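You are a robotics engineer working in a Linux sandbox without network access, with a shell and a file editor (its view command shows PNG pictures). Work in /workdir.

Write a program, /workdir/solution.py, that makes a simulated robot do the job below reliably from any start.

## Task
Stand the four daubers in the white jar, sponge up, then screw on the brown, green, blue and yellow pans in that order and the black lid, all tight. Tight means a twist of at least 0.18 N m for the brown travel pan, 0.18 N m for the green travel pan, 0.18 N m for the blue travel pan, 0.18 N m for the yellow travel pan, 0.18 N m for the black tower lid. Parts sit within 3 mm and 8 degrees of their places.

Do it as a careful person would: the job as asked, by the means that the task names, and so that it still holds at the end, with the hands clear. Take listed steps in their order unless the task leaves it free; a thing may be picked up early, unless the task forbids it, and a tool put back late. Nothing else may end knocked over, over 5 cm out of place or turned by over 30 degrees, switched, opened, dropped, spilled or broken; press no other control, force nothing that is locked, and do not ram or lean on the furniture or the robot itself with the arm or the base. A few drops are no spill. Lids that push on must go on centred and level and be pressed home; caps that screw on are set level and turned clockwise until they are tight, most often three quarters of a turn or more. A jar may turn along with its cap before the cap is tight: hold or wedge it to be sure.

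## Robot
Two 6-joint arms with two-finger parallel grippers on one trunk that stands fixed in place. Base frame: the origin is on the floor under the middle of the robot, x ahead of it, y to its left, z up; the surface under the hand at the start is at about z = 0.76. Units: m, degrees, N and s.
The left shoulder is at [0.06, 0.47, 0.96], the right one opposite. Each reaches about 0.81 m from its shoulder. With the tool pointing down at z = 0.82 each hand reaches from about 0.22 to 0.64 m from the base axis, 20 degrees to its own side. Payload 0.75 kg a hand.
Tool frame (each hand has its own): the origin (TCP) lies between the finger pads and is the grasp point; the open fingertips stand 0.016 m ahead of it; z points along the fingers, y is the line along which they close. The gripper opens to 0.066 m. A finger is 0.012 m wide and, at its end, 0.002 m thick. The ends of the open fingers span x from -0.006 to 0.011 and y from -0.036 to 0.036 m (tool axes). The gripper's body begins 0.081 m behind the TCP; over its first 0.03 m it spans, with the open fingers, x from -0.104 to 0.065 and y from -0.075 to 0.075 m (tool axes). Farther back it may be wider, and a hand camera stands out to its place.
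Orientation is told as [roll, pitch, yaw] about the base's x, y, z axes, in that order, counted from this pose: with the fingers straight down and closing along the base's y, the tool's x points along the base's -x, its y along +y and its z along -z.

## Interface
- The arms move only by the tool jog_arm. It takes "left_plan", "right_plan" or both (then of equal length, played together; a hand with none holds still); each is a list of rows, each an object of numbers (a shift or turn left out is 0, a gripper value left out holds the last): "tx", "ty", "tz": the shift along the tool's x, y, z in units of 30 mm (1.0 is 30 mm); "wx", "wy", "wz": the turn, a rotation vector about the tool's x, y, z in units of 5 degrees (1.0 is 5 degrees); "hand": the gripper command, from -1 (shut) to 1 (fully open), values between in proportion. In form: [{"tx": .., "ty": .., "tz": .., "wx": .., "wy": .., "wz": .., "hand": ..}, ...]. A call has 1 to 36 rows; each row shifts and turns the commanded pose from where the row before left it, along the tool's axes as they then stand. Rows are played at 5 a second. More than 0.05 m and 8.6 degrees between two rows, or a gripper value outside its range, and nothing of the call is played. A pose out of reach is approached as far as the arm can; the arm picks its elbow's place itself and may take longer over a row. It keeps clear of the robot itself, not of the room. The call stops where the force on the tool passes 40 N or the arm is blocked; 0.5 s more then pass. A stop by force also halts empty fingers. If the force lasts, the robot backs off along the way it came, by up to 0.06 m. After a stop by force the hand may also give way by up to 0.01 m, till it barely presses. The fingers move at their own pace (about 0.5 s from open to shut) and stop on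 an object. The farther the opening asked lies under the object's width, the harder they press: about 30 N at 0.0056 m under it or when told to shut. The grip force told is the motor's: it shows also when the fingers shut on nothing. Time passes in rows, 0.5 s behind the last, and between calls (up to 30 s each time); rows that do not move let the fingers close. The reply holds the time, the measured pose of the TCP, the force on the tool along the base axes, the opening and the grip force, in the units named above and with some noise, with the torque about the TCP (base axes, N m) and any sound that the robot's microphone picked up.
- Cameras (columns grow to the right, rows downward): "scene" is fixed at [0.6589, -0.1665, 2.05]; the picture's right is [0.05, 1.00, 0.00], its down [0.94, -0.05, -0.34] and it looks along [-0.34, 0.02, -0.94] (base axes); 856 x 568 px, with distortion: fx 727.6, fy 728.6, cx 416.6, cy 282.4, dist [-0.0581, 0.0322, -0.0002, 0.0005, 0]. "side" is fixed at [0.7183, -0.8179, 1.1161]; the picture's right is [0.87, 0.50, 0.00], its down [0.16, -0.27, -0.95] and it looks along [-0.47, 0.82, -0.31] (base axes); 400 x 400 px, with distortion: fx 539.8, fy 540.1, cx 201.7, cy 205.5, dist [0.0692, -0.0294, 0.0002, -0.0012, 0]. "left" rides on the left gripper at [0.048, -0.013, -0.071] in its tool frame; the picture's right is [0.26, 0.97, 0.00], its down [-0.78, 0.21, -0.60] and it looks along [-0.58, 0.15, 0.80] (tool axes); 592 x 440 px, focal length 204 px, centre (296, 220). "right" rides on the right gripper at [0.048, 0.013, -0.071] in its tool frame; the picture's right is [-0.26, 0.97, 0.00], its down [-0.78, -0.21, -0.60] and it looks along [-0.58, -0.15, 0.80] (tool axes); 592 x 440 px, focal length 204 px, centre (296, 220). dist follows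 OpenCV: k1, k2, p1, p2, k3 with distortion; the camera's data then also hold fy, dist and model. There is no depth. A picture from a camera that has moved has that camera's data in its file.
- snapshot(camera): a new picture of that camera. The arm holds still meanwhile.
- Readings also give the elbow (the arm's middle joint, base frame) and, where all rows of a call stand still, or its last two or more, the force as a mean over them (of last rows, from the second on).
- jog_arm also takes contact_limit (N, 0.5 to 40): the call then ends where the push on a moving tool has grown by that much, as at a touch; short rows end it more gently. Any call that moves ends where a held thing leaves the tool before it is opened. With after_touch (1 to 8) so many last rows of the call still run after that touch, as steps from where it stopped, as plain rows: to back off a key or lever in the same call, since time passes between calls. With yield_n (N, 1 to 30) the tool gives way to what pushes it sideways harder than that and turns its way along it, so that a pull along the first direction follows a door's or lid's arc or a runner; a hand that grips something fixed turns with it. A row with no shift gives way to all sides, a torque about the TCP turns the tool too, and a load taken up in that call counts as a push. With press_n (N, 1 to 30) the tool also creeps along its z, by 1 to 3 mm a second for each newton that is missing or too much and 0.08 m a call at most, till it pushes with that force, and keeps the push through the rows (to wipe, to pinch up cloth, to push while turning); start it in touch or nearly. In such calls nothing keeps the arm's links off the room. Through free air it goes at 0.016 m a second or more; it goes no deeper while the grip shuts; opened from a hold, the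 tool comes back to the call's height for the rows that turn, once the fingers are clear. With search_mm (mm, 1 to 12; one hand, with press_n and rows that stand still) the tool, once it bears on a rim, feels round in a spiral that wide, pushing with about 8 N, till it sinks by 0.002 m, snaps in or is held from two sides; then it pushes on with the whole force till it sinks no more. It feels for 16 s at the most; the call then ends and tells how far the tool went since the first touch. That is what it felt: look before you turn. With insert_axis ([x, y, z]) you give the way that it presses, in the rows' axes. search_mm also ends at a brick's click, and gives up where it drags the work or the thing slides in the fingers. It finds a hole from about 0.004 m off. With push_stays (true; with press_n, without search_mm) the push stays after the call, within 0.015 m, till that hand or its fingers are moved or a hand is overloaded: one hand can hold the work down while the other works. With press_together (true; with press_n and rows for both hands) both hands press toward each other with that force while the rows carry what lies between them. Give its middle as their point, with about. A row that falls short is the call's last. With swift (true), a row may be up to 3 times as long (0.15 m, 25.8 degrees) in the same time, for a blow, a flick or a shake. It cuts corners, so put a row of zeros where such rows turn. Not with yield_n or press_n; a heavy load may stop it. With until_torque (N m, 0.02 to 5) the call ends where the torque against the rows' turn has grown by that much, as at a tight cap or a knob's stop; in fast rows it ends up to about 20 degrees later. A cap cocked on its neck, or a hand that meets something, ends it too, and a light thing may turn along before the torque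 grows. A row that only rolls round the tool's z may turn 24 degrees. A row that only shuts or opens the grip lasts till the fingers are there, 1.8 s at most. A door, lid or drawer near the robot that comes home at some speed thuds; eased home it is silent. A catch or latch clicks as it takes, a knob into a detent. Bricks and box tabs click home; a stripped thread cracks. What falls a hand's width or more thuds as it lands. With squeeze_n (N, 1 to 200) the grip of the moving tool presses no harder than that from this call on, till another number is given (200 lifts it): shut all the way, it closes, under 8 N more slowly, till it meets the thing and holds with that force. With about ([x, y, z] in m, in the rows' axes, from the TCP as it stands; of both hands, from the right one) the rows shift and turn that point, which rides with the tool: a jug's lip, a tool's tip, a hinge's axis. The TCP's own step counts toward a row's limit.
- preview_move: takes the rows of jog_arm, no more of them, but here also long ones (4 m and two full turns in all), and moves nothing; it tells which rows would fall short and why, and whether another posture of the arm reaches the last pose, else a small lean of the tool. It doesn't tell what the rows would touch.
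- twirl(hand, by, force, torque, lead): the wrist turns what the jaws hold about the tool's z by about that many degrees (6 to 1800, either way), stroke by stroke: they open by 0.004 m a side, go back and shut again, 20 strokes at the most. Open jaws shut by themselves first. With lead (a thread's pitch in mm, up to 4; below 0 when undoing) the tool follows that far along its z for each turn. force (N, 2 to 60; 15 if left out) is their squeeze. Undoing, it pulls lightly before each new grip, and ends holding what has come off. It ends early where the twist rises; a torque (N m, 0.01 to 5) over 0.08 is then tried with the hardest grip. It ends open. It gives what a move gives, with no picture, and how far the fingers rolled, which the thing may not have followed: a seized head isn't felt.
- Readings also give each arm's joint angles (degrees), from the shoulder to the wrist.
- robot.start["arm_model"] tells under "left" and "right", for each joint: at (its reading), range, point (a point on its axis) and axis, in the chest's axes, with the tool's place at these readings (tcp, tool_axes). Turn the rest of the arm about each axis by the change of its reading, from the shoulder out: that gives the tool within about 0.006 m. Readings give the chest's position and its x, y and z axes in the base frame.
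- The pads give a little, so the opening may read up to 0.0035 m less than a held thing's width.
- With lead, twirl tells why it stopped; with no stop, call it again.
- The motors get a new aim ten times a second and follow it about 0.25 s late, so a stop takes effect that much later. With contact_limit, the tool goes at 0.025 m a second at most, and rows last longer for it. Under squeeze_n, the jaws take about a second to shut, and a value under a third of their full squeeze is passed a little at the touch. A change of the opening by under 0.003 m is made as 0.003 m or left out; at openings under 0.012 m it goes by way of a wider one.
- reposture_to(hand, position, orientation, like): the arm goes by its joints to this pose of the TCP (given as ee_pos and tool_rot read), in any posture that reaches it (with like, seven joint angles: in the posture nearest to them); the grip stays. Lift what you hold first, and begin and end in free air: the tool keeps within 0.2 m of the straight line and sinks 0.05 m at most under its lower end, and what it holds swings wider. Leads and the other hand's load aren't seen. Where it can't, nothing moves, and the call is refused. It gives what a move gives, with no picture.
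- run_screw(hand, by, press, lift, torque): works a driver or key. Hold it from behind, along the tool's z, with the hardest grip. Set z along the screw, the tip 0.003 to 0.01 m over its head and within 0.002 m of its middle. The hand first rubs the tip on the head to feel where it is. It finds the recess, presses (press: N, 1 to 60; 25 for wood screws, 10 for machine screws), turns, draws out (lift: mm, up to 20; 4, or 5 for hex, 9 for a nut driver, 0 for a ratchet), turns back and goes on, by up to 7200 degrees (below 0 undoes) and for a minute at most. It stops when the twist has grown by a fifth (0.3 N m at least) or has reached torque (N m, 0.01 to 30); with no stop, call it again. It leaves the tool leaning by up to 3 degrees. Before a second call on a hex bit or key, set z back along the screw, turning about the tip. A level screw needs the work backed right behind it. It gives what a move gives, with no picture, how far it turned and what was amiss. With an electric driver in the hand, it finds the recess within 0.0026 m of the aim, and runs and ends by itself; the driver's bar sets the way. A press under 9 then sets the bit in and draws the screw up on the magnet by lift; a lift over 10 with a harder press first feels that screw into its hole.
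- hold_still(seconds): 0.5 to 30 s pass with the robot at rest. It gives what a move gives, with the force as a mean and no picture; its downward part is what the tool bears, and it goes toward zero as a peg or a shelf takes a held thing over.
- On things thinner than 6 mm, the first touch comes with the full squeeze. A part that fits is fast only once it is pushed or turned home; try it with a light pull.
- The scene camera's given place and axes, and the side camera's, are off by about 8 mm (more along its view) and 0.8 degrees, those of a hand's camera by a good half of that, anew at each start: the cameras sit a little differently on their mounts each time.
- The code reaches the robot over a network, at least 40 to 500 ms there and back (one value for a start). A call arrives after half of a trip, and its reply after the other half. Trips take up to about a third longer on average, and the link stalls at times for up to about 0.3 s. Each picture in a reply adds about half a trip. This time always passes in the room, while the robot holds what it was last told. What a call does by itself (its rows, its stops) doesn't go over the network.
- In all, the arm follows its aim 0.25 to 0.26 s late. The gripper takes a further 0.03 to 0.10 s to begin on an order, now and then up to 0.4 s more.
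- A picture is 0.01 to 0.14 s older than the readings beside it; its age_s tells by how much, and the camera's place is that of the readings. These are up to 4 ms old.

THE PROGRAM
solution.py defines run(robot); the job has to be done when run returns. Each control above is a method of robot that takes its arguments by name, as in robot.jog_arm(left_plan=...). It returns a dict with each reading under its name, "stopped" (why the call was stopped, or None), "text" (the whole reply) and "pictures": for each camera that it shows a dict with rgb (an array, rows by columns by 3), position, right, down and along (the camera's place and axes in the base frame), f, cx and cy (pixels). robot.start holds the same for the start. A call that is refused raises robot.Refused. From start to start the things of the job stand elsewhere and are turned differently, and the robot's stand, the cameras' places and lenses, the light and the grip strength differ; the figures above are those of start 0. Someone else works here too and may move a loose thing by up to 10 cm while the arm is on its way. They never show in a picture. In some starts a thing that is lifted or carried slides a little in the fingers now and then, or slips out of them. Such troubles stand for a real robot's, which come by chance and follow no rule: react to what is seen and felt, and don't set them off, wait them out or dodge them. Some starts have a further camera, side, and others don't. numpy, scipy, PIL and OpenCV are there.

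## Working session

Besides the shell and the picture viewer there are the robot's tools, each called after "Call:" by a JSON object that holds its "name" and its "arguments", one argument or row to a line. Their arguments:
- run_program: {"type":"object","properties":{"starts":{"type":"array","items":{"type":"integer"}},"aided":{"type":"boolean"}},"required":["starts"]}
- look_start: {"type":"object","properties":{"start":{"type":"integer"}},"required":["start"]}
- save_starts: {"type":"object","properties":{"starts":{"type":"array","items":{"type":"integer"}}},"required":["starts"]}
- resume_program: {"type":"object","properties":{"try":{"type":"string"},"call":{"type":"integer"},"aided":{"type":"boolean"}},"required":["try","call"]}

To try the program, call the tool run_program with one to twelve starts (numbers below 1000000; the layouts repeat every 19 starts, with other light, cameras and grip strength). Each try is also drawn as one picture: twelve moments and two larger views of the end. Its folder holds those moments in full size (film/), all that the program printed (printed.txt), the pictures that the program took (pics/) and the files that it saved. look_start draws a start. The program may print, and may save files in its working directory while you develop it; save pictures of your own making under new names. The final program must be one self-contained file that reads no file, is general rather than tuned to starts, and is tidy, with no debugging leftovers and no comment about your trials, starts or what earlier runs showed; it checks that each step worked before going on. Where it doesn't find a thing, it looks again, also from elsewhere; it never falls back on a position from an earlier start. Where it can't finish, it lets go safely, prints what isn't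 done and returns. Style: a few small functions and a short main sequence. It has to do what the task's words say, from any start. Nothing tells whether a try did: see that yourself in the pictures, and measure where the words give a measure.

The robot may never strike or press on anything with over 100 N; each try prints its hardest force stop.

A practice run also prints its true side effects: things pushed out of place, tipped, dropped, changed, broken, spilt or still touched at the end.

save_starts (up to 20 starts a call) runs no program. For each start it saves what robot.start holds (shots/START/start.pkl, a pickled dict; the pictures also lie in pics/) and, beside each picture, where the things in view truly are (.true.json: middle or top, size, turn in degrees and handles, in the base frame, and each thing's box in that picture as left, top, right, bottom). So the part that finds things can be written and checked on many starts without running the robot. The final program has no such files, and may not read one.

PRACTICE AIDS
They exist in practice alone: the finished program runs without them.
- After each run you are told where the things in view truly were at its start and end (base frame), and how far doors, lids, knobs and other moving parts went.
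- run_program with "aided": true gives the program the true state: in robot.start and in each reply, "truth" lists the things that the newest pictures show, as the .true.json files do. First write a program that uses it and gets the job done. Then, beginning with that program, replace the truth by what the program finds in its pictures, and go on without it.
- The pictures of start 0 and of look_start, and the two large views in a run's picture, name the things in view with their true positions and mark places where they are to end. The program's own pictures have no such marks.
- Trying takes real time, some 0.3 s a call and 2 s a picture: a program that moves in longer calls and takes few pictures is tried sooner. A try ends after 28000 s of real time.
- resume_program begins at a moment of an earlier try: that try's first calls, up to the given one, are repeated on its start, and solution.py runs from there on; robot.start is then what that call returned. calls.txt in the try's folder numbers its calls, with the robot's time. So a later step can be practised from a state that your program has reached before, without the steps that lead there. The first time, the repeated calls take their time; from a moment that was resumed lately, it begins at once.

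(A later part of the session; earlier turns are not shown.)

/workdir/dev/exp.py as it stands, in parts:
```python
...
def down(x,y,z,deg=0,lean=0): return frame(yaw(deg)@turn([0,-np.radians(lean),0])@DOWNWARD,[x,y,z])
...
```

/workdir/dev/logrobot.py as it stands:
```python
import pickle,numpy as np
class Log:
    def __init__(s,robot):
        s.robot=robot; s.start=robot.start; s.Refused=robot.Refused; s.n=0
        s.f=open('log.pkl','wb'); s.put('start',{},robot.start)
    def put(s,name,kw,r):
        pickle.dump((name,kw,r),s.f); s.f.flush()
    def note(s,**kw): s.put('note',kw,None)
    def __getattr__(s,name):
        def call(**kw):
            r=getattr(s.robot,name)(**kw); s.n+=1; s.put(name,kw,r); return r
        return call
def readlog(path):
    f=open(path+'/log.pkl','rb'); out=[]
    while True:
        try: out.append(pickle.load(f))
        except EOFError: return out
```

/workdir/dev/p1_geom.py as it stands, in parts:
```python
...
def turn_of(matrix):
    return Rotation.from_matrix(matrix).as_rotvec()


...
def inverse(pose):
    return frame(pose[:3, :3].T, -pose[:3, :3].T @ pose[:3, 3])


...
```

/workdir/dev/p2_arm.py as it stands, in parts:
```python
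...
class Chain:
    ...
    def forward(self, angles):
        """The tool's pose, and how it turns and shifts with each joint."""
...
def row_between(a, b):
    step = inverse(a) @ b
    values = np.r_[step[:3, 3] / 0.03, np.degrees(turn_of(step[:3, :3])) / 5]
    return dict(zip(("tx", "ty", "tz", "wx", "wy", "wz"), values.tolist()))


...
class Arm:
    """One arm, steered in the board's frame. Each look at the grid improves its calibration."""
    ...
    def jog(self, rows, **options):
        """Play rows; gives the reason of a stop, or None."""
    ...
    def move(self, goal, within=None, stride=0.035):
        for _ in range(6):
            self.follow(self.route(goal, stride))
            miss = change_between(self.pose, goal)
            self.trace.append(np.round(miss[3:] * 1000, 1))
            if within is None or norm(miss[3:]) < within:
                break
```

View /tmp/a.png

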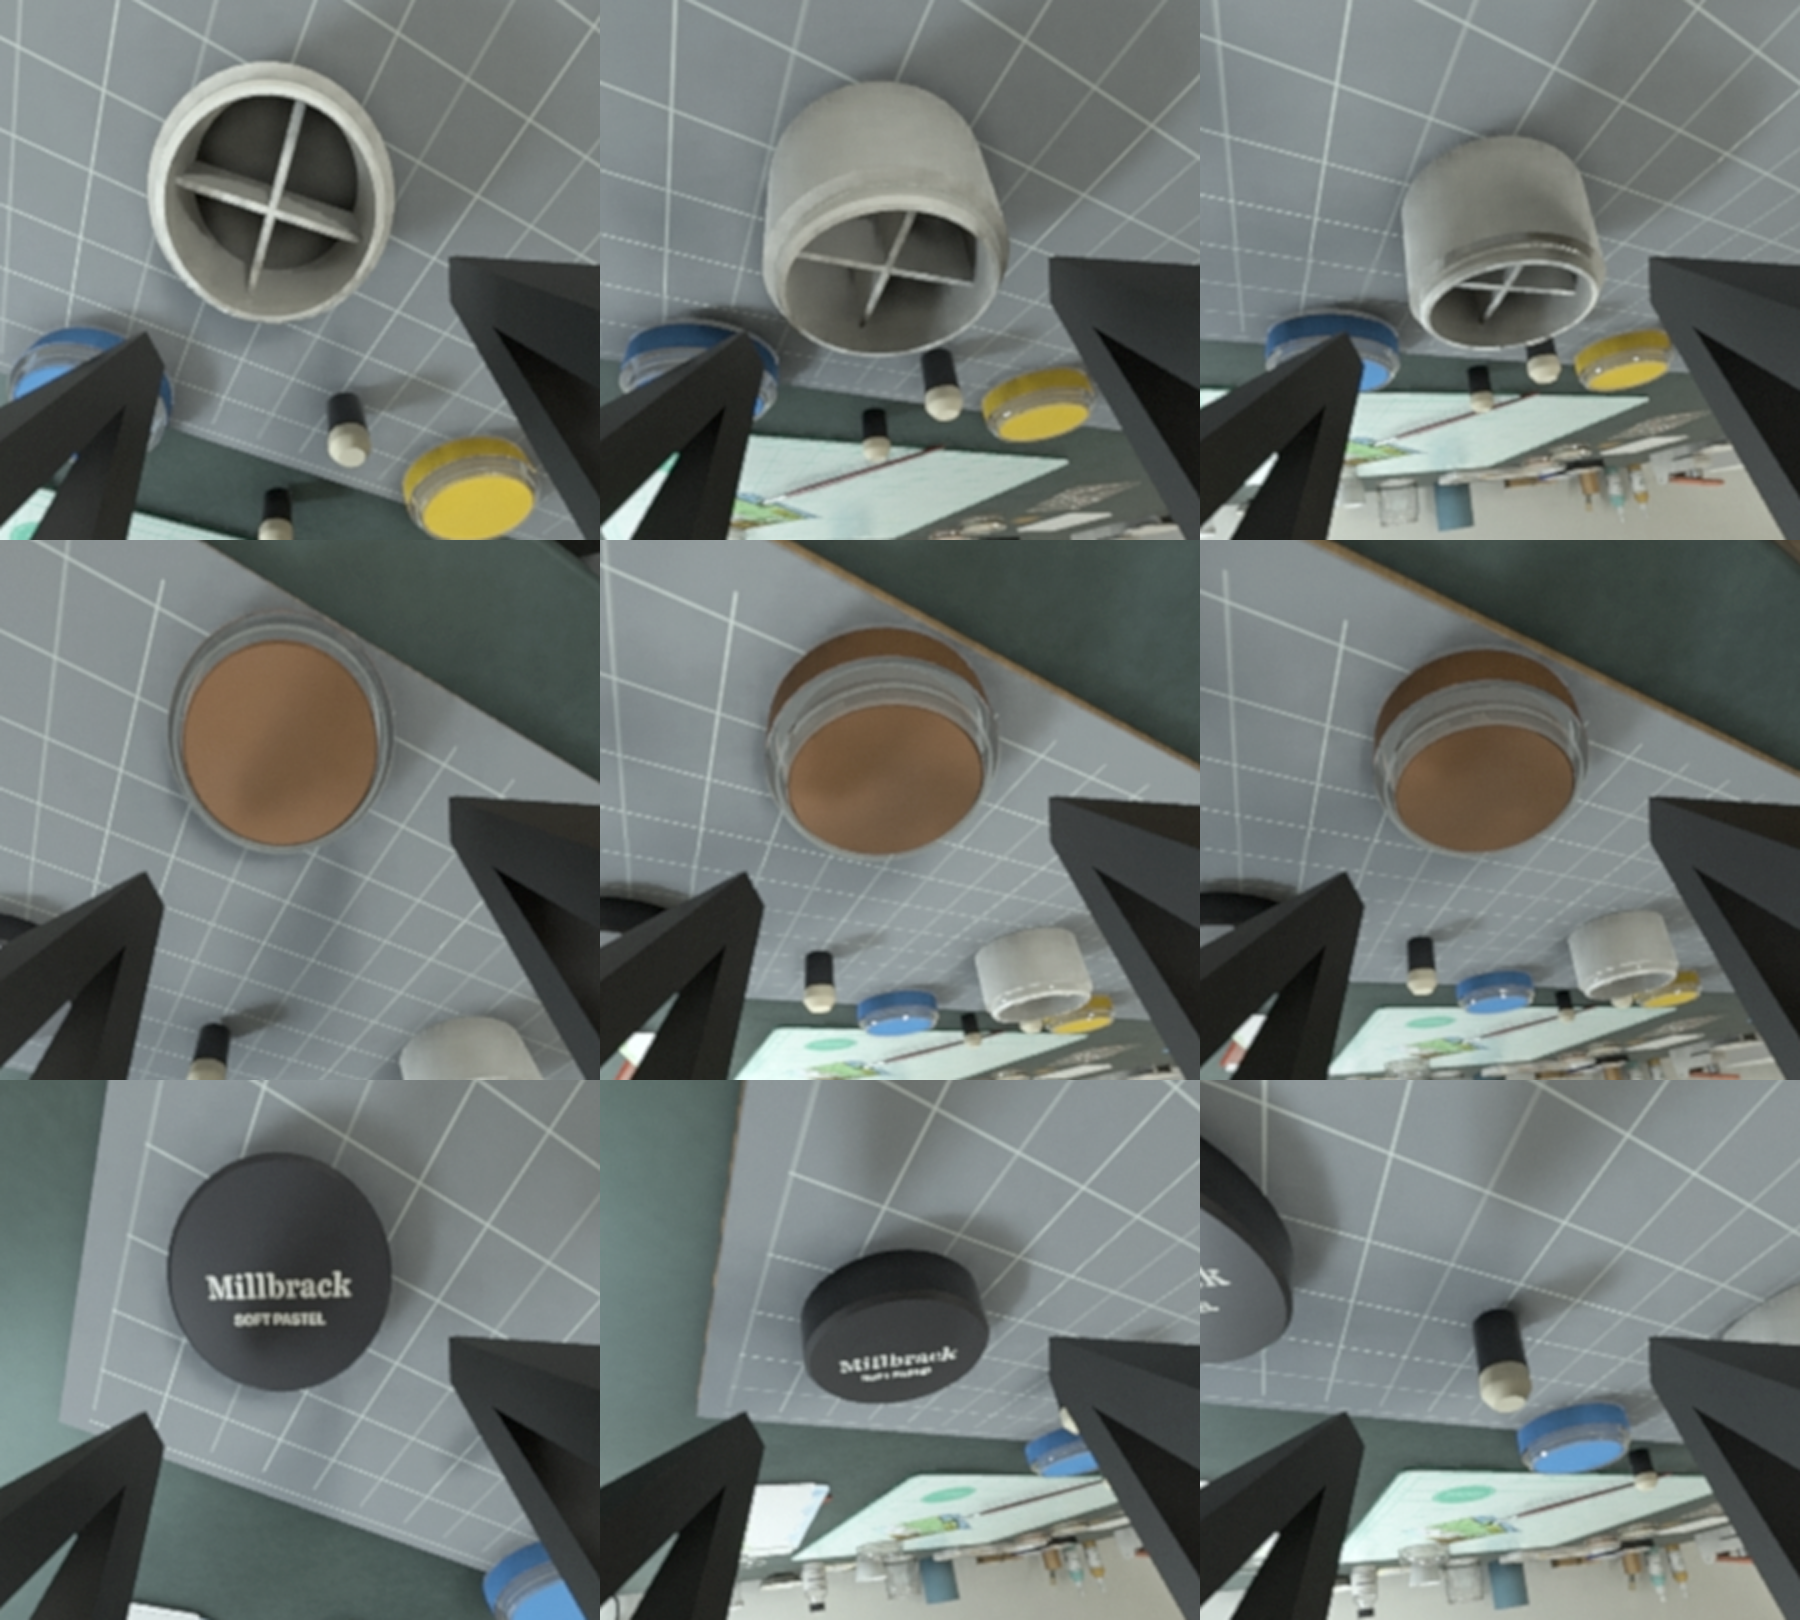

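```bash
cd /workdir/dev; cat > ../solution.py <<'E'
import sys; sys.path.insert(0,'/workdir/dev')
from exp import *
np.set_printoptions(suppress=True,linewidth=200,precision=2,sign=' ',floatmode='fixed')
def run(robot):
    robot=Log(robot); a=Arm(robot,'right'); a.trace=[]
    a.move(down(.36,-.05,.1,40)); a.jog([{}]*3)
    c=a.angles.copy(); q0=c.copy()
    def step(d,n=1):
        nonlocal c
        c2=c+np.radians(d); a.jog([row_between(a.chain.forward(c)[0],a.chain.forward(c2)[0])]); c=c2; q1=a.angles
        a.jog([{}]*2)
        print('c',np.degrees(c-q0),'e',np.degrees(c-a.angles),'late',np.degrees(a.angles-q1))
    for s,n in [(1,10),(-1,14)]:
        for i in range(n): step(s*np.array([.1,.2,.15,.1,.1,.1]))
    for j in range(6):
        for s in [1,1,-1,-1]: step(s*np.eye(6)[j]*[.7,1.5,1.2,.7,.7,.7])
E
```

```text
(no output)
```

Call:
{"name": "run_program", "arguments": {
  "starts": [1]
}}

```text
start 1: the program ran to its end; ended at 119 s after 98 calls; force stops 0; side effects: none; picture: runs/008_start1/film.png
truly, at the start (base frame, m): white dauber jar middle [0.393, -0.112, 0.783], turned 97.0 degrees; dauber middle [0.454, -0.057, 0.78], turned 176.0 degrees; dauber middle [0.425, -0.22, 0.78], turned 116.0 degrees; dauber middle [0.329, 0.005, 0.78], turned -98.0 degrees; dauber middle [0.524, -0.056, 0.774], turned -7.0 degrees; brown travel pan middle [0.302, -0.242, 0.775], turned -2.0 degrees; green travel pan middle [0.355, 0.13, 0.775], turned -60.0 degrees; blue travel pan middle [0.485, -0.145, 0.775], turned 173.0 degrees; yellow travel pan middle [0.469, 0.013, 0.775], turned 14.0 degrees; black tower lid middle [0.421, -0.302, 0.773], turned 116.0 degrees; grey project board middle [0.386, -0.09, 0.763], turned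 -91.0 degrees
truly, at the end (base frame, m): white dauber jar middle [0.393, -0.112, 0.783], turned 97.0 degrees; dauber middle [0.454, -0.057, 0.78], turned 176.0 degrees; dauber middle [0.425, -0.22, 0.78], turned 116.0 degrees; dauber middle [0.329, 0.005, 0.78], turned -98.0 degrees; dauber middle [0.524, -0.056, 0.774], turned -7.0 degrees; brown travel pan middle [0.302, -0.242, 0.775], turned -2.0 degrees; green travel pan middle [0.355, 0.13, 0.775], turned -60.0 degrees; blue travel pan middle [0.485, -0.145, 0.775], turned 173.0 degrees; yellow travel pan middle [0.469, 0.013, 0.775], turned 14.0 degrees; black tower lid middle [0.421, -0.302, 0.773], turned 116.0 degrees; grey project board middle [0.386, -0.09, 0.763], turned -91.0 degrees; fine red paintbrush middle [0.624, -0.041, 0.768], turned -33.0 degrees; glass craft mat middle [0.74, -0.033, 0.762], turned -90.0 degrees; landscape card middle [0.748, -0.088, 0.767], turned -136.0 degrees; red rubber stamp strip middle [0.727, -0.294, 0.762], turned -99.0 degrees; cloud stencil pack middle [0.722, -0.274, 0.764], turned -81.0 degrees
e [-0.00 -0.06  0.06 -0.05  0.21  0.01]
c [-0.40  0.70 -0.60 -0.40 -0.40 -0.40] e [ 0.13 -0.03  0.79 -0.10  0.11  0.04] late [ 0.01  0.05 -0.05 -0.03 -0.10  0.02]
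c [-0.40  2.20 -0.60 -0.40 -0.40 -0.40] e [ 0.17  0.06  0.67  0.02  0.37  0.14] late [ 0.00  0.02  0.02 -0.00 -0.04  0.00]
c [-0.40  0.70 -0.60 -0.40 -0.40 -0.40] e [ 0.21 -1.41  0.57 -0.09  0.46  0.11] late [-0.01  0.01 -0.02 -0.00  0.01 -0.01]
c [-0.40 -0.80 -0.60 -0.40 -0.40 -0.40] e [ 0.20 -1.83  0.67 -0.14 -0.08  0.12] late [-0.01  0.01 -0.11  0.03  0.19 -0.01]
c [-0.40 -0.80  0.60 -0.40 -0.40 -0.40] e [ 0.22 -1.79  1.22  0.06  0.07  0.17] late [ 0.01  0.03  0.09 -0.08  0.00  0.04]
c [-0.40 -0.80  1.80 -0.40 -0.40 -0.40] e [ 0.23 -1.69  1.02 -0.00  0.25  0.21] late [-0.00 -0.05  0.08 -0.00 -0.02 -0.00]
c [-0.40 -0.80  0.60 -0.40 -0.40 -0.40] e [ 0.21 -1.55  0.00 -0.03  0.25  0.10] late [ 0.01 -0.09  0.06 -0.05 -0.17  0.03]
c [-0.40 -0.80 -0.60 -0.40 -0.40 -0.40] e [ 0.22 -1.45  0.09  0.09  0.16  0.16] late [ 0.03 -0.05 -0.05 -0.02  0.00  0.04]
c [-0.40 -0.80 -0.60  0.30 -0.40 -0.40] e [ 0.25 -1.45  0.21 -0.09  0.45  0.18] late [-0.03 -0.02 -0.02  0.10  0.02 -0.06]
c [-0.40 -0.80 -0.60  1.00 -0.40 -0.40] e [ 0.23 -1.36  0.13  0.08  0.47  0.13] late [ 0.00 -0.02 -0.02 -0.00  0.04  0.00]
c [-0.40 -0.80 -0.60  0.30 -0.40 -0.40] e [ 0.24 -1.34  0.16 -0.26  0.54  0.13] late [ 0.00 -0.01 -0.02 -0.00  0.03  0.00]
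c [-0.40 -0.80 -0.60 -0.40 -0.40 -0.40] e [ 0.26 -1.26  0.27 -0.15  0.16  0.08] late [-0.02 -0.00  0.01 -0.05 -0.20 -0.01]
c [-0.40 -0.80 -0.60 -0.40  0.30 -0.40] e [ 0.23 -1.20  0.27  0.09  0.44  0.08] late [ 0.03 -0.04  0.04 -0.10  0.03  0.07]
c [-0.40 -0.80 -0.60 -0.40  1.00 -0.40] e [ 0.23 -1.19  0.34 -0.09  0.39  0.04] late [-0.01 -0.00 -0.04 -0.00  0.04 -0.01]
c [-0.40 -0.80 -0.60 -0.40  0.30 -0.40] e [ 0.26 -1.11  0.30  0.03  0.12  0.12] late [-0.00  0.02 -0.07  0.00  0.05 -0.00]
c [-0.40 -0.80 -0.60 -0.40 -0.40 -0.40] e [ 0.27 -1.09  0.37 -0.12 -0.42  0.08] late [ 0.00  0.02 -0.12  0.00  0.10  0.00]
c [-0.40 -0.80 -0.60 -0.40 -0.40  0.30] e [ 0.28 -1.07  0.41 -0.20  0.05  0.82] late [-0.00  0.02 -0.07  0.00  0.05 -0.00]
c [-0.40 -0.80 -0.60 -0.40 -0.40  1.00] e [ 0.31 -1.05  0.43 -0.26  0.13  0.57] late [-0.01  0.01 -0.03  0.00  0.02 -0.01]
c [-0.40 -0.80 -0.60 -0.40 -0.40  0.30] e [ 0.27 -1.02  0.43 -0.21  0.29 -0.19] late [-0.00 -0.01 -0.01  0.00  0.01 -0.00]
c [-0.40 -0.80 -0.60 -0.40 -0.40 -0.40] e [ 0.27 -1.01  0.59 -0.12 -0.31 -0.22] late [ 0.00  0.03 -0.11  0.00  0.08  0.00]
```

```bash
cd /workdir; head -24 $(ls -d runs/* | tail -1)/printed.txt
```

```text
c [ 0.10  0.20  0.15  0.10  0.10  0.10] e [ 0.14  0.14  0.21  0.08  0.42  0.15] late [-0.01 -0.00  0.05  0.00 -0.04 -0.01]
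c [ 0.20  0.40  0.30  0.20  0.20  0.20] e [ 0.20  0.02  0.25  0.04  0.46  0.15] late [ 0.00  0.01  0.01  0.00 -0.01 -0.00]
c [ 0.30  0.60  0.45  0.30  0.30  0.30] e [ 0.32 -0.03  0.45  0.01  0.28  0.21] late [ 0.00 -0.01  0.07  0.00 -0.05  0.00]
c [ 0.40  0.80  0.60  0.40  0.40  0.40] e [ 0.44 -0.07  0.56 -0.12  0.20  0.31] late [ 0.00 -0.01  0.07  0.00 -0.05  0.00]
c [ 0.50  1.00  0.75  0.50  0.50  0.50] e [ 0.52 -0.08  0.78 -0.20  0.17  0.44] late [ 0.00  0.05 -0.03  0.03  0.08 -0.01]
c [ 0.60  1.20  0.90  0.60  0.60  0.60] e [ 0.59 -0.05  0.49 -0.04  0.34  0.40] late [ 0.04  0.17 -0.06 -0.09  0.32  0.17]
c [ 0.70  1.40  1.05  0.70  0.70  0.70] e [ 0.66 -0.07  0.60 -0.15  0.35  0.43] late [ 0.01  0.06 -0.07  0.03  0.10  0.00]
c [ 0.80  1.60  1.20  0.80  0.80  0.80] e [ 0.61 -0.23  0.84 -0.17  0.33  0.32] late [ 0.16  0.09 -0.08 -0.07  0.11  0.18]
c [ 0.90  1.80  1.35  0.90  0.90  0.90] e [ 0.64 -0.39  0.86 -0.02 -0.02  0.24] late [ 0.01 -0.00  0.03  0.00 -0.02  0.01]
c [ 1.00  2.00  1.50  1.00  1.00  1.00] e [ 0.59 -0.26  0.85  0.10  0.41  0.30] late [ 0.01 -0.02  0.09  0.00 -0.08  0.01]
c [ 0.90  1.80  1.35  0.90  0.90  0.90] e [ 0.46 -0.48  0.68  0.02  0.04  0.16] late [ 0.01  0.02 -0.02  0.00  0.00  0.01]
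c [ 0.80  1.60  1.20  0.80  0.80  0.80] e [ 0.38 -0.67  0.55  0.05 -0.03  0.04] late [ 0.01  0.01 -0.04  0.00  0.03  0.01]
c [ 0.70  1.40  1.05  0.70  0.70  0.70] e [ 0.29 -0.83  0.37 -0.07  0.18 -0.05] late [ 0.01 -0.08  0.12 -0.03 -0.14  0.02]
c [ 0.60  1.20  0.90  0.60  0.60  0.60] e [ 0.20 -1.01  0.27 -0.17  0.02 -0.14] late [ 0.01 -0.06  0.06 -0.03 -0.10  0.02]
c [ 0.50  1.00  0.75  0.50  0.50  0.50] e [ 0.10 -1.21  0.30  0.00  0.28 -0.22] late [ 0.01 -0.07  0.06 -0.03 -0.09  0.02]
c [ 0.40  0.80  0.60  0.40  0.40  0.40] e [ 0.06 -1.37  0.39 -0.20 -0.07 -0.24] late [ 0.00 -0.04 -0.00 -0.03 -0.05  0.01]
c [ 0.30  0.60  0.45  0.30  0.30  0.30] e [ 0.02 -1.55  0.45 -0.04 -0.26 -0.36] late [-0.01  0.03 -0.16 -0.00  0.13 -0.01]
c [ 0.20  0.40  0.30  0.20  0.20  0.20] e [ 0.06 -1.69  0.41 -0.20  0.01 -0.31] late [-0.05  0.02 -0.12  0.10  0.07 -0.08]
c [ 0.10  0.20  0.15  0.10  0.10  0.10] e [ 0.08 -1.50  0.29 -0.23  0.09 -0.31] late [-0.01 -0.05  0.00 -0.03 -0.05 -0.00]
c [ 0.00  0.00  0.00  0.00  0.00 -0.00] e [ 0.04 -1.66  0.61 -0.07 -0.38 -0.33] late [-0.00 -0.07  0.02 -0.03 -0.05  0.01]
c [-0.10 -0.20 -0.15 -0.10 -0.10 -0.10] e [ 0.12 -1.67  0.55 -0.21 -0.13 -0.24] late [-0.02  0.02 -0.13 -0.00  0.12 -0.02]
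c [-0.20 -0.40 -0.30 -0.20 -0.20 -0.20] e [ 0.14 -1.32  0.33 -0.28  0.21 -0.24] late [-0.02 -0.06  0.04 -0.03 -0.08 -0.01]
c [-0.30 -0.60 -0.45 -0.30 -0.30 -0.30] e [ 0.12 -1.45  0.25 -0.25  0.04 -0.19] late [-0.03 -0.03 -0.06 -0.03 -0.00 -0.02]
c [-0.40 -0.80 -0.60 -0.40 -0.40 -0.40] e [ 0.00 -1.56  0.57 -0.09 -0.47 -0.39] late [-0.01 -0.05 -0.01 -0.03 -0.04 -0.00]
```

```bash
cd /workdir/dev; python3 -c "
from logrobot import readlog
L=readlog('../runs/008_start1')
for n,kw,r in L[-20:]: print(r['t'],r['right_ee_pos'],r['right_tool_rot'],r['right_joint angles'],{k:round(v,3) for k,v in kw['right_plan'][0].items()})
"
```

```text
95.8 [0.3657, -0.0467, 0.8633] [0.8, -0.6, 40.0] [53.9, 38.8, 0.0, 69.4, 0.7, 71.2, 13.7] {'tx': -0.019, 'ty': -0.075, 'tz': -0.0, 'wx': 0.129, 'wy': -0.032, 'wz': -0.044}
97.0 [0.3657, -0.0467, 0.8635] [0.8, -0.6, 40.0] [53.9, 38.8, 0.0, 69.4, 0.7, 71.2, 13.7] {}
98.2 [0.3669, -0.0492, 0.8648] [0.0, -0.4, 40.2] [53.9, 38.7, 0.0, 69.2, -0.1, 71.8, 13.7] {'tx': -0.019, 'ty': -0.075, 'tz': -0.0, 'wx': 0.129, 'wy': -0.032, 'wz': -0.044}
99.4 [0.3676, -0.0489, 0.8648] [0.0, -0.6, 40.2] [53.9, 38.7, 0.0, 69.2, -0.2, 71.6, 13.7] {}
100.5 [0.3673, -0.0501, 0.8651] [-0.2, -0.3, 40.3] [53.9, 38.7, 0.0, 69.2, -0.3, 71.9, 13.7] {'tx': 0.079, 'ty': -0.019, 'tz': -0.001, 'wx': 0.033, 'wy': 0.136, 'wz': -0.0}
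101.8 [0.3672, -0.0503, 0.8653] [-0.3, -0.3, 40.3] [53.9, 38.7, 0.0, 69.2, -0.3, 72.0, 13.7] {}
102.9 [0.3653, -0.0518, 0.8655] [-0.3, 0.4, 40.2] [53.9, 38.6, 0.0, 69.2, -0.2, 72.7, 13.7] {'tx': 0.079, 'ty': -0.019, 'tz': -0.001, 'wx': 0.033, 'wy': 0.136, 'wz': -0.0}
104.2 [0.3654, -0.0518, 0.8657] [-0.3, 0.4, 40.2] [53.9, 38.6, 0.0, 69.2, -0.2, 72.7, 13.7] {}
105.3 [0.3667, -0.0511, 0.8661] [-0.3, -0.1, 40.3] [53.9, 38.6, 0.0, 69.2, -0.3, 72.3, 13.7] {'tx': -0.079, 'ty': 0.019, 'tz': -0.0, 'wx': -0.033, 'wy': -0.136, 'wz': 0.0}
106.8 [0.3668, -0.051, 0.8663] [-0.3, -0.1, 40.3] [53.9, 38.6, 0.0, 69.2, -0.3, 72.2, 13.7] {}
107.9 [0.3669, -0.0502, 0.8664] [-0.1, -0.3, 40.2] [53.9, 38.6, 0.0, 69.1, -0.2, 72.1, 13.7] {'tx': -0.079, 'ty': 0.019, 'tz': -0.0, 'wx': -0.033, 'wy': -0.136, 'wz': 0.0}
109.2 [0.367, -0.05, 0.8668] [-0.1, -0.3, 40.2] [53.9, 38.5, 0.0, 69.1, -0.2, 72.1, 13.7] {}
110.4 [0.3679, -0.0485, 0.867] [0.1, -0.8, 40.2] [53.9, 38.5, 0.0, 69.1, -0.1, 71.7, 13.7] {'tx': 0.0, 'ty': -0.0, 'tz': -0.0, 'wx': 0.0, 'wy': 0.0, 'wz': 0.14}
111.7 [0.368, -0.0484, 0.8672] [0.1, -0.8, 40.2] [53.9, 38.5, 0.0, 69.0, -0.1, 71.6, 13.7] {}
112.8 [0.3682, -0.0481, 0.8674] [0.2, -0.9, 39.2] [53.9, 38.5, 0.0, 69.0, -0.1, 71.6, 14.6] {'tx': 0.0, 'ty': -0.0, 'tz': -0.0, 'wx': 0.0, 'wy': 0.0, 'wz': 0.14}
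114.1 [0.3683, -0.0481, 0.8675] [0.2, -0.9, 39.2] [53.9, 38.5, 0.0, 69.0, -0.1, 71.5, 14.6] {}
115.2 [0.3685, -0.0475, 0.8677] [0.2, -1.1, 39.2] [53.9, 38.5, 0.0, 69.0, -0.1, 71.4, 14.6] {'tx': -0.0, 'ty': 0.0, 'tz': 0.0, 'wx': -0.0, 'wy': -0.0, 'wz': -0.14}
116.5 [0.3685, -0.0475, 0.8678] [0.2, -1.1, 39.2] [53.9, 38.5, 0.0, 69.0, -0.1, 71.4, 14.6] {}
117.5 [0.3679, -0.0489, 0.8683] [0.0, -0.7, 39.9] [53.9, 38.5, 0.0, 69.0, -0.2, 71.9, 14.0] {'tx': -0.0, 'ty': 0.0, 'tz': 0.0, 'wx': -0.0, 'wy': -0.0, 'wz': -0.14}
118.8 [0.368, -0.0487, 0.8686] [0.0, -0.7, 39.9] [53.9, 38.5, 0.0, 69.0, -0.2, 71.9, 13.9] {}
```

```bash
cd /workdir/dev; cat > ../solution.py <<'E'
import sys; sys.path.insert(0,'/workdir/dev')
from exp import *
np.set_printoptions(suppress=True,linewidth=200,precision=1,sign=' ',floatmode='fixed')
def run(robot):
    robot=Log(robot); a=Arm(robot,'right'); a.trace=[]
    a.move(down(.36,-.05,.13,40)); a.jog([{}]*3)
    def series(tag,plans):
        P=[];p0=a.told
        for pl in plans:
            a.jog(pl); T=inverse(p0)@a.told; P.append(np.r_[T[:3,3]*1e3,np.degrees(turn_of(T[:3,:3]))])
        P=np.array(P); print(tag)
        for i in (0,1,2,4): print('  ','xyz.p'[i],P[:,i])
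    series('zero',[[{}]]*8)
    series('tiny',[[{'tz':.001}]]*14)
    series('roll',[[{'wz':.14*s}] for s in [1,-1]*7])
    series('down 1mm',[[{'tz':1/30}]]*14)
    series('down 2mm in 4 rows',[[{'tz':1/60}]*4]*14)
    series('x .5mm',[[{'tx':-1/60}]]*20)
    series('y .5mm',[[{'ty':-1/60}]]*20)
E
```

```text
(no output)
```

Call:
{"name": "run_program", "arguments": {
  "starts": [1],
  "aided": true
}}

```text
start 1: the program ran to its end; ended at 126 s after 106 calls; force stops 0; side effects: none; picture: runs/009_start1/film.png
truly, at the start (base frame, m): white dauber jar middle [0.393, -0.112, 0.783], turned 97.0 degrees; dauber middle [0.454, -0.057, 0.78], turned 176.0 degrees; dauber middle [0.425, -0.22, 0.78], turned 116.0 degrees; dauber middle [0.329, 0.005, 0.78], turned -98.0 degrees; dauber middle [0.524, -0.056, 0.774], turned -7.0 degrees; brown travel pan middle [0.302, -0.242, 0.775], turned -2.0 degrees; green travel pan middle [0.355, 0.13, 0.775], turned -60.0 degrees; blue travel pan middle [0.485, -0.145, 0.775], turned 173.0 degrees; yellow travel pan middle [0.469, 0.013, 0.775], turned 14.0 degrees; black tower lid middle [0.421, -0.302, 0.773], turned 116.0 degrees; grey project board middle [0.386, -0.09, 0.763], turned -91.0 degrees
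truly, at the end (base frame, m): white dauber jar middle [0.375, -0.02, 0.783], turned 96.0 degrees; dauber middle [0.454, -0.057, 0.78], turned 176.0 degrees; dauber middle [0.425, -0.22, 0.78], turned 116.0 degrees; dauber middle [0.329, 0.005, 0.78], turned -98.0 degrees; dauber middle [0.524, -0.056, 0.774], turned -7.0 degrees; brown travel pan middle [0.302, -0.242, 0.775], turned -2.0 degrees; green travel pan middle [0.355, 0.13, 0.775], turned -60.0 degrees; blue travel pan middle [0.485, -0.145, 0.775], turned 173.0 degrees; yellow travel pan middle [0.469, 0.013, 0.775], turned 14.0 degrees; black tower lid middle [0.421, -0.302, 0.773], turned 116.0 degrees; grey project board middle [0.386, -0.09, 0.763], turned -91.0 degrees; fine red paintbrush middle [0.624, -0.041, 0.768], turned -33.0 degrees; glass craft mat middle [0.74, -0.033, 0.762], turned -90.0 degrees; landscape card middle [0.748, -0.088, 0.767], turned -136.0 degrees; cloud stencil pack middle [0.722, -0.274, 0.764], turned -81.0 degrees; red rubber stamp strip middle [0.727, -0.294, 0.762], turned -99.0 degrees
zero
   x [-0.2 -0.3 -0.5 -0.6 -0.7 -0.9 -0.9 -1.0]
   y [-0.1 -0.3 -0.3 -0.4 -0.4 -0.4 -0.4 -0.3]
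   z [-0.1 -0.0 -0.1 -0.1 -0.1 -0.1  0.1  0.1]
   p [-0.1 -0.1 -0.1 -0.1 -0.1 -0.2 -0.2 -0.2]
tiny
   x [-0.1 -0.2 -0.3 -0.4 -0.3 -0.4 -0.4 -0.4 -0.5 -0.6 -0.7 -0.7 -0.7 -0.7]
   y [-0.1 -0.1 -0.1 -0.2 -0.1 -0.2 -0.2 -0.2 -0.2 -0.2 -0.3 -0.3 -0.4 -0.4]
   z [-0.0 -0.0 -0.0  0.1 -0.3 -0.3 -0.3 -0.2 -0.2 -0.1 -0.1 -0.1 -0.0 -0.0]
   p [ 0.0  0.0  0.0  0.0  0.0  0.0  0.0  0.0  0.0  0.0  0.0  0.0  0.0  0.0]
roll
   x [ 0.4 -0.2 -0.8  0.4  0.1 -1.2 -0.8 -0.7 -0.0 -1.6 -0.9 -1.5 -0.7 -1.6]
   y [-0.5 -0.7 -0.3 -0.7 -0.3 -0.5 -0.1 -0.2 -0.3 -0.7 -0.8 -0.2 -0.6  0.1]
   z [ 0.2  0.2  0.2  0.4  0.3  0.4  0.5  0.2  0.2  0.2  0.6  0.7  0.6  0.5]
   p [ 0.2 -0.0 -0.1  0.1  0.1 -0.3 -0.2 -0.1  0.2 -0.2 -0.0 -0.2 -0.0 -0.2]
down 1mm
   x [-0.3  0.5  0.3  0.4  0.4 -0.0 -0.7 -0.9 -1.3 -1.4 -1.4 -1.3 -1.3 -1.7]
   y [ 0.1 -0.1 -0.1 -0.2 -0.2 -0.0 -0.1 -0.1 -0.0 -0.0 -0.4 -0.4 -0.4 -0.5]
   z [  0.2   2.2   2.4   2.6   2.7   2.9   3.1   3.4   4.4   5.1   6.9   8.8   9.3  11.2]
   p [-0.1  0.0 -0.1 -0.1 -0.1 -0.1 -0.3 -0.4 -0.4 -0.5 -0.4 -0.2 -0.2 -0.4]
down 2mm in 4 rows
   x [-0.3  0.6  0.7  1.0  0.1 -0.2 -0.6 -0.6 -0.3 -0.7 -0.7 -1.1 -0.3  0.3]
   y [ 0.1 -0.2 -0.1 -0.3  0.0  0.1 -0.1  0.2  0.0  0.2  0.1  0.2  0.2 -0.1]
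   z [  0.4   2.5   5.2   7.7   8.8   9.7  11.9  13.4  16.4  18.4  19.4  21.3  24.2  27.1]
   p [-0.1  0.0 -0.1  0.0 -0.1 -0.2 -0.2 -0.2 -0.2 -0.2 -0.2 -0.2 -0.1 -0.1]
x .5mm
   x [ 0.4  0.4  0.4  1.1  1.0  0.2  0.0 -1.1 -1.3 -1.3 -2.4 -2.6 -2.7 -3.5 -3.7 -3.6 -5.1 -5.3 -5.9 -6.2]
   y [ 0.0 -0.0 -0.0 -0.4 -0.4 -0.2 -0.2  0.1  0.0  0.0  0.2  0.3  0.2  0.4  0.4  0.3  0.8  0.7  0.9  0.8]
   z [ 1.4  1.5  1.7  2.8  2.8  3.3  3.2  2.8  2.7  3.3  3.2  3.1  3.0  3.3  3.2  3.9  3.6  3.4  3.4  3.4]
   p [ 0.2  0.2  0.2  0.5  0.5  0.6  0.6  0.6  0.6  0.6  0.6  0.6  0.6  0.6  0.6  0.6  0.6  0.6  0.6  0.6]
y .5mm
   x [-0.1 -0.2 -0.2 -0.2 -1.0 -1.1 -1.3 -1.3 -1.8 -1.9 -2.0 -2.1 -2.3 -2.3 -2.5 -2.5 -3.0 -2.9 -3.0 -3.1]
   y [-0.1 -0.1 -0.2 -0.3 -0.8 -1.0 -1.9 -2.4 -3.2 -3.3 -3.9 -4.0 -5.3 -5.5 -5.5 -5.7 -6.8 -6.9 -8.3 -8.3]
   z [-0.1 -0.1 -0.1 -0.3 -0.2 -0.1 -0.1 -0.1 -0.2 -0.2  0.1  0.1 -0.0  0.1  0.3  0.4  0.6  0.7  0.8  0.9]
   p [ 0.0 -0.1  0.0  0.0 -0.1 -0.1 -0.1 -0.1 -0.1 -0.1 -0.1 -0.1 -0.1 -0.1 -0.2 -0.2 -0.1 -0.2 -0.1 -0.2]
```

```bash
cd /workdir; head -10 $(ls -d runs/* | tail -1)/printed.txt
```

```text
zero
   x [-0.2 -0.3 -0.5 -0.6 -0.7 -0.9 -0.9 -1.0]
   y [-0.1 -0.3 -0.3 -0.4 -0.4 -0.4 -0.4 -0.3]
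   z [-0.1 -0.0 -0.1 -0.1 -0.1 -0.1  0.1  0.1]
   p [-0.1 -0.1 -0.1 -0.1 -0.1 -0.2 -0.2 -0.2]
tiny
   x [-0.1 -0.2 -0.3 -0.4 -0.3 -0.4 -0.4 -0.4 -0.5 -0.6 -0.7 -0.7 -0.7 -0.7]
   y [-0.1 -0.1 -0.1 -0.2 -0.1 -0.2 -0.2 -0.2 -0.2 -0.2 -0.3 -0.3 -0.4 -0.4]
   z [-0.0 -0.0 -0.0  0.1 -0.3 -0.3 -0.3 -0.2 -0.2 -0.1 -0.1 -0.1 -0.0 -0.0]
   p [ 0.0  0.0  0.0  0.0  0.0  0.0  0.0  0.0  0.0  0.0  0.0  0.0  0.0  0.0]
```

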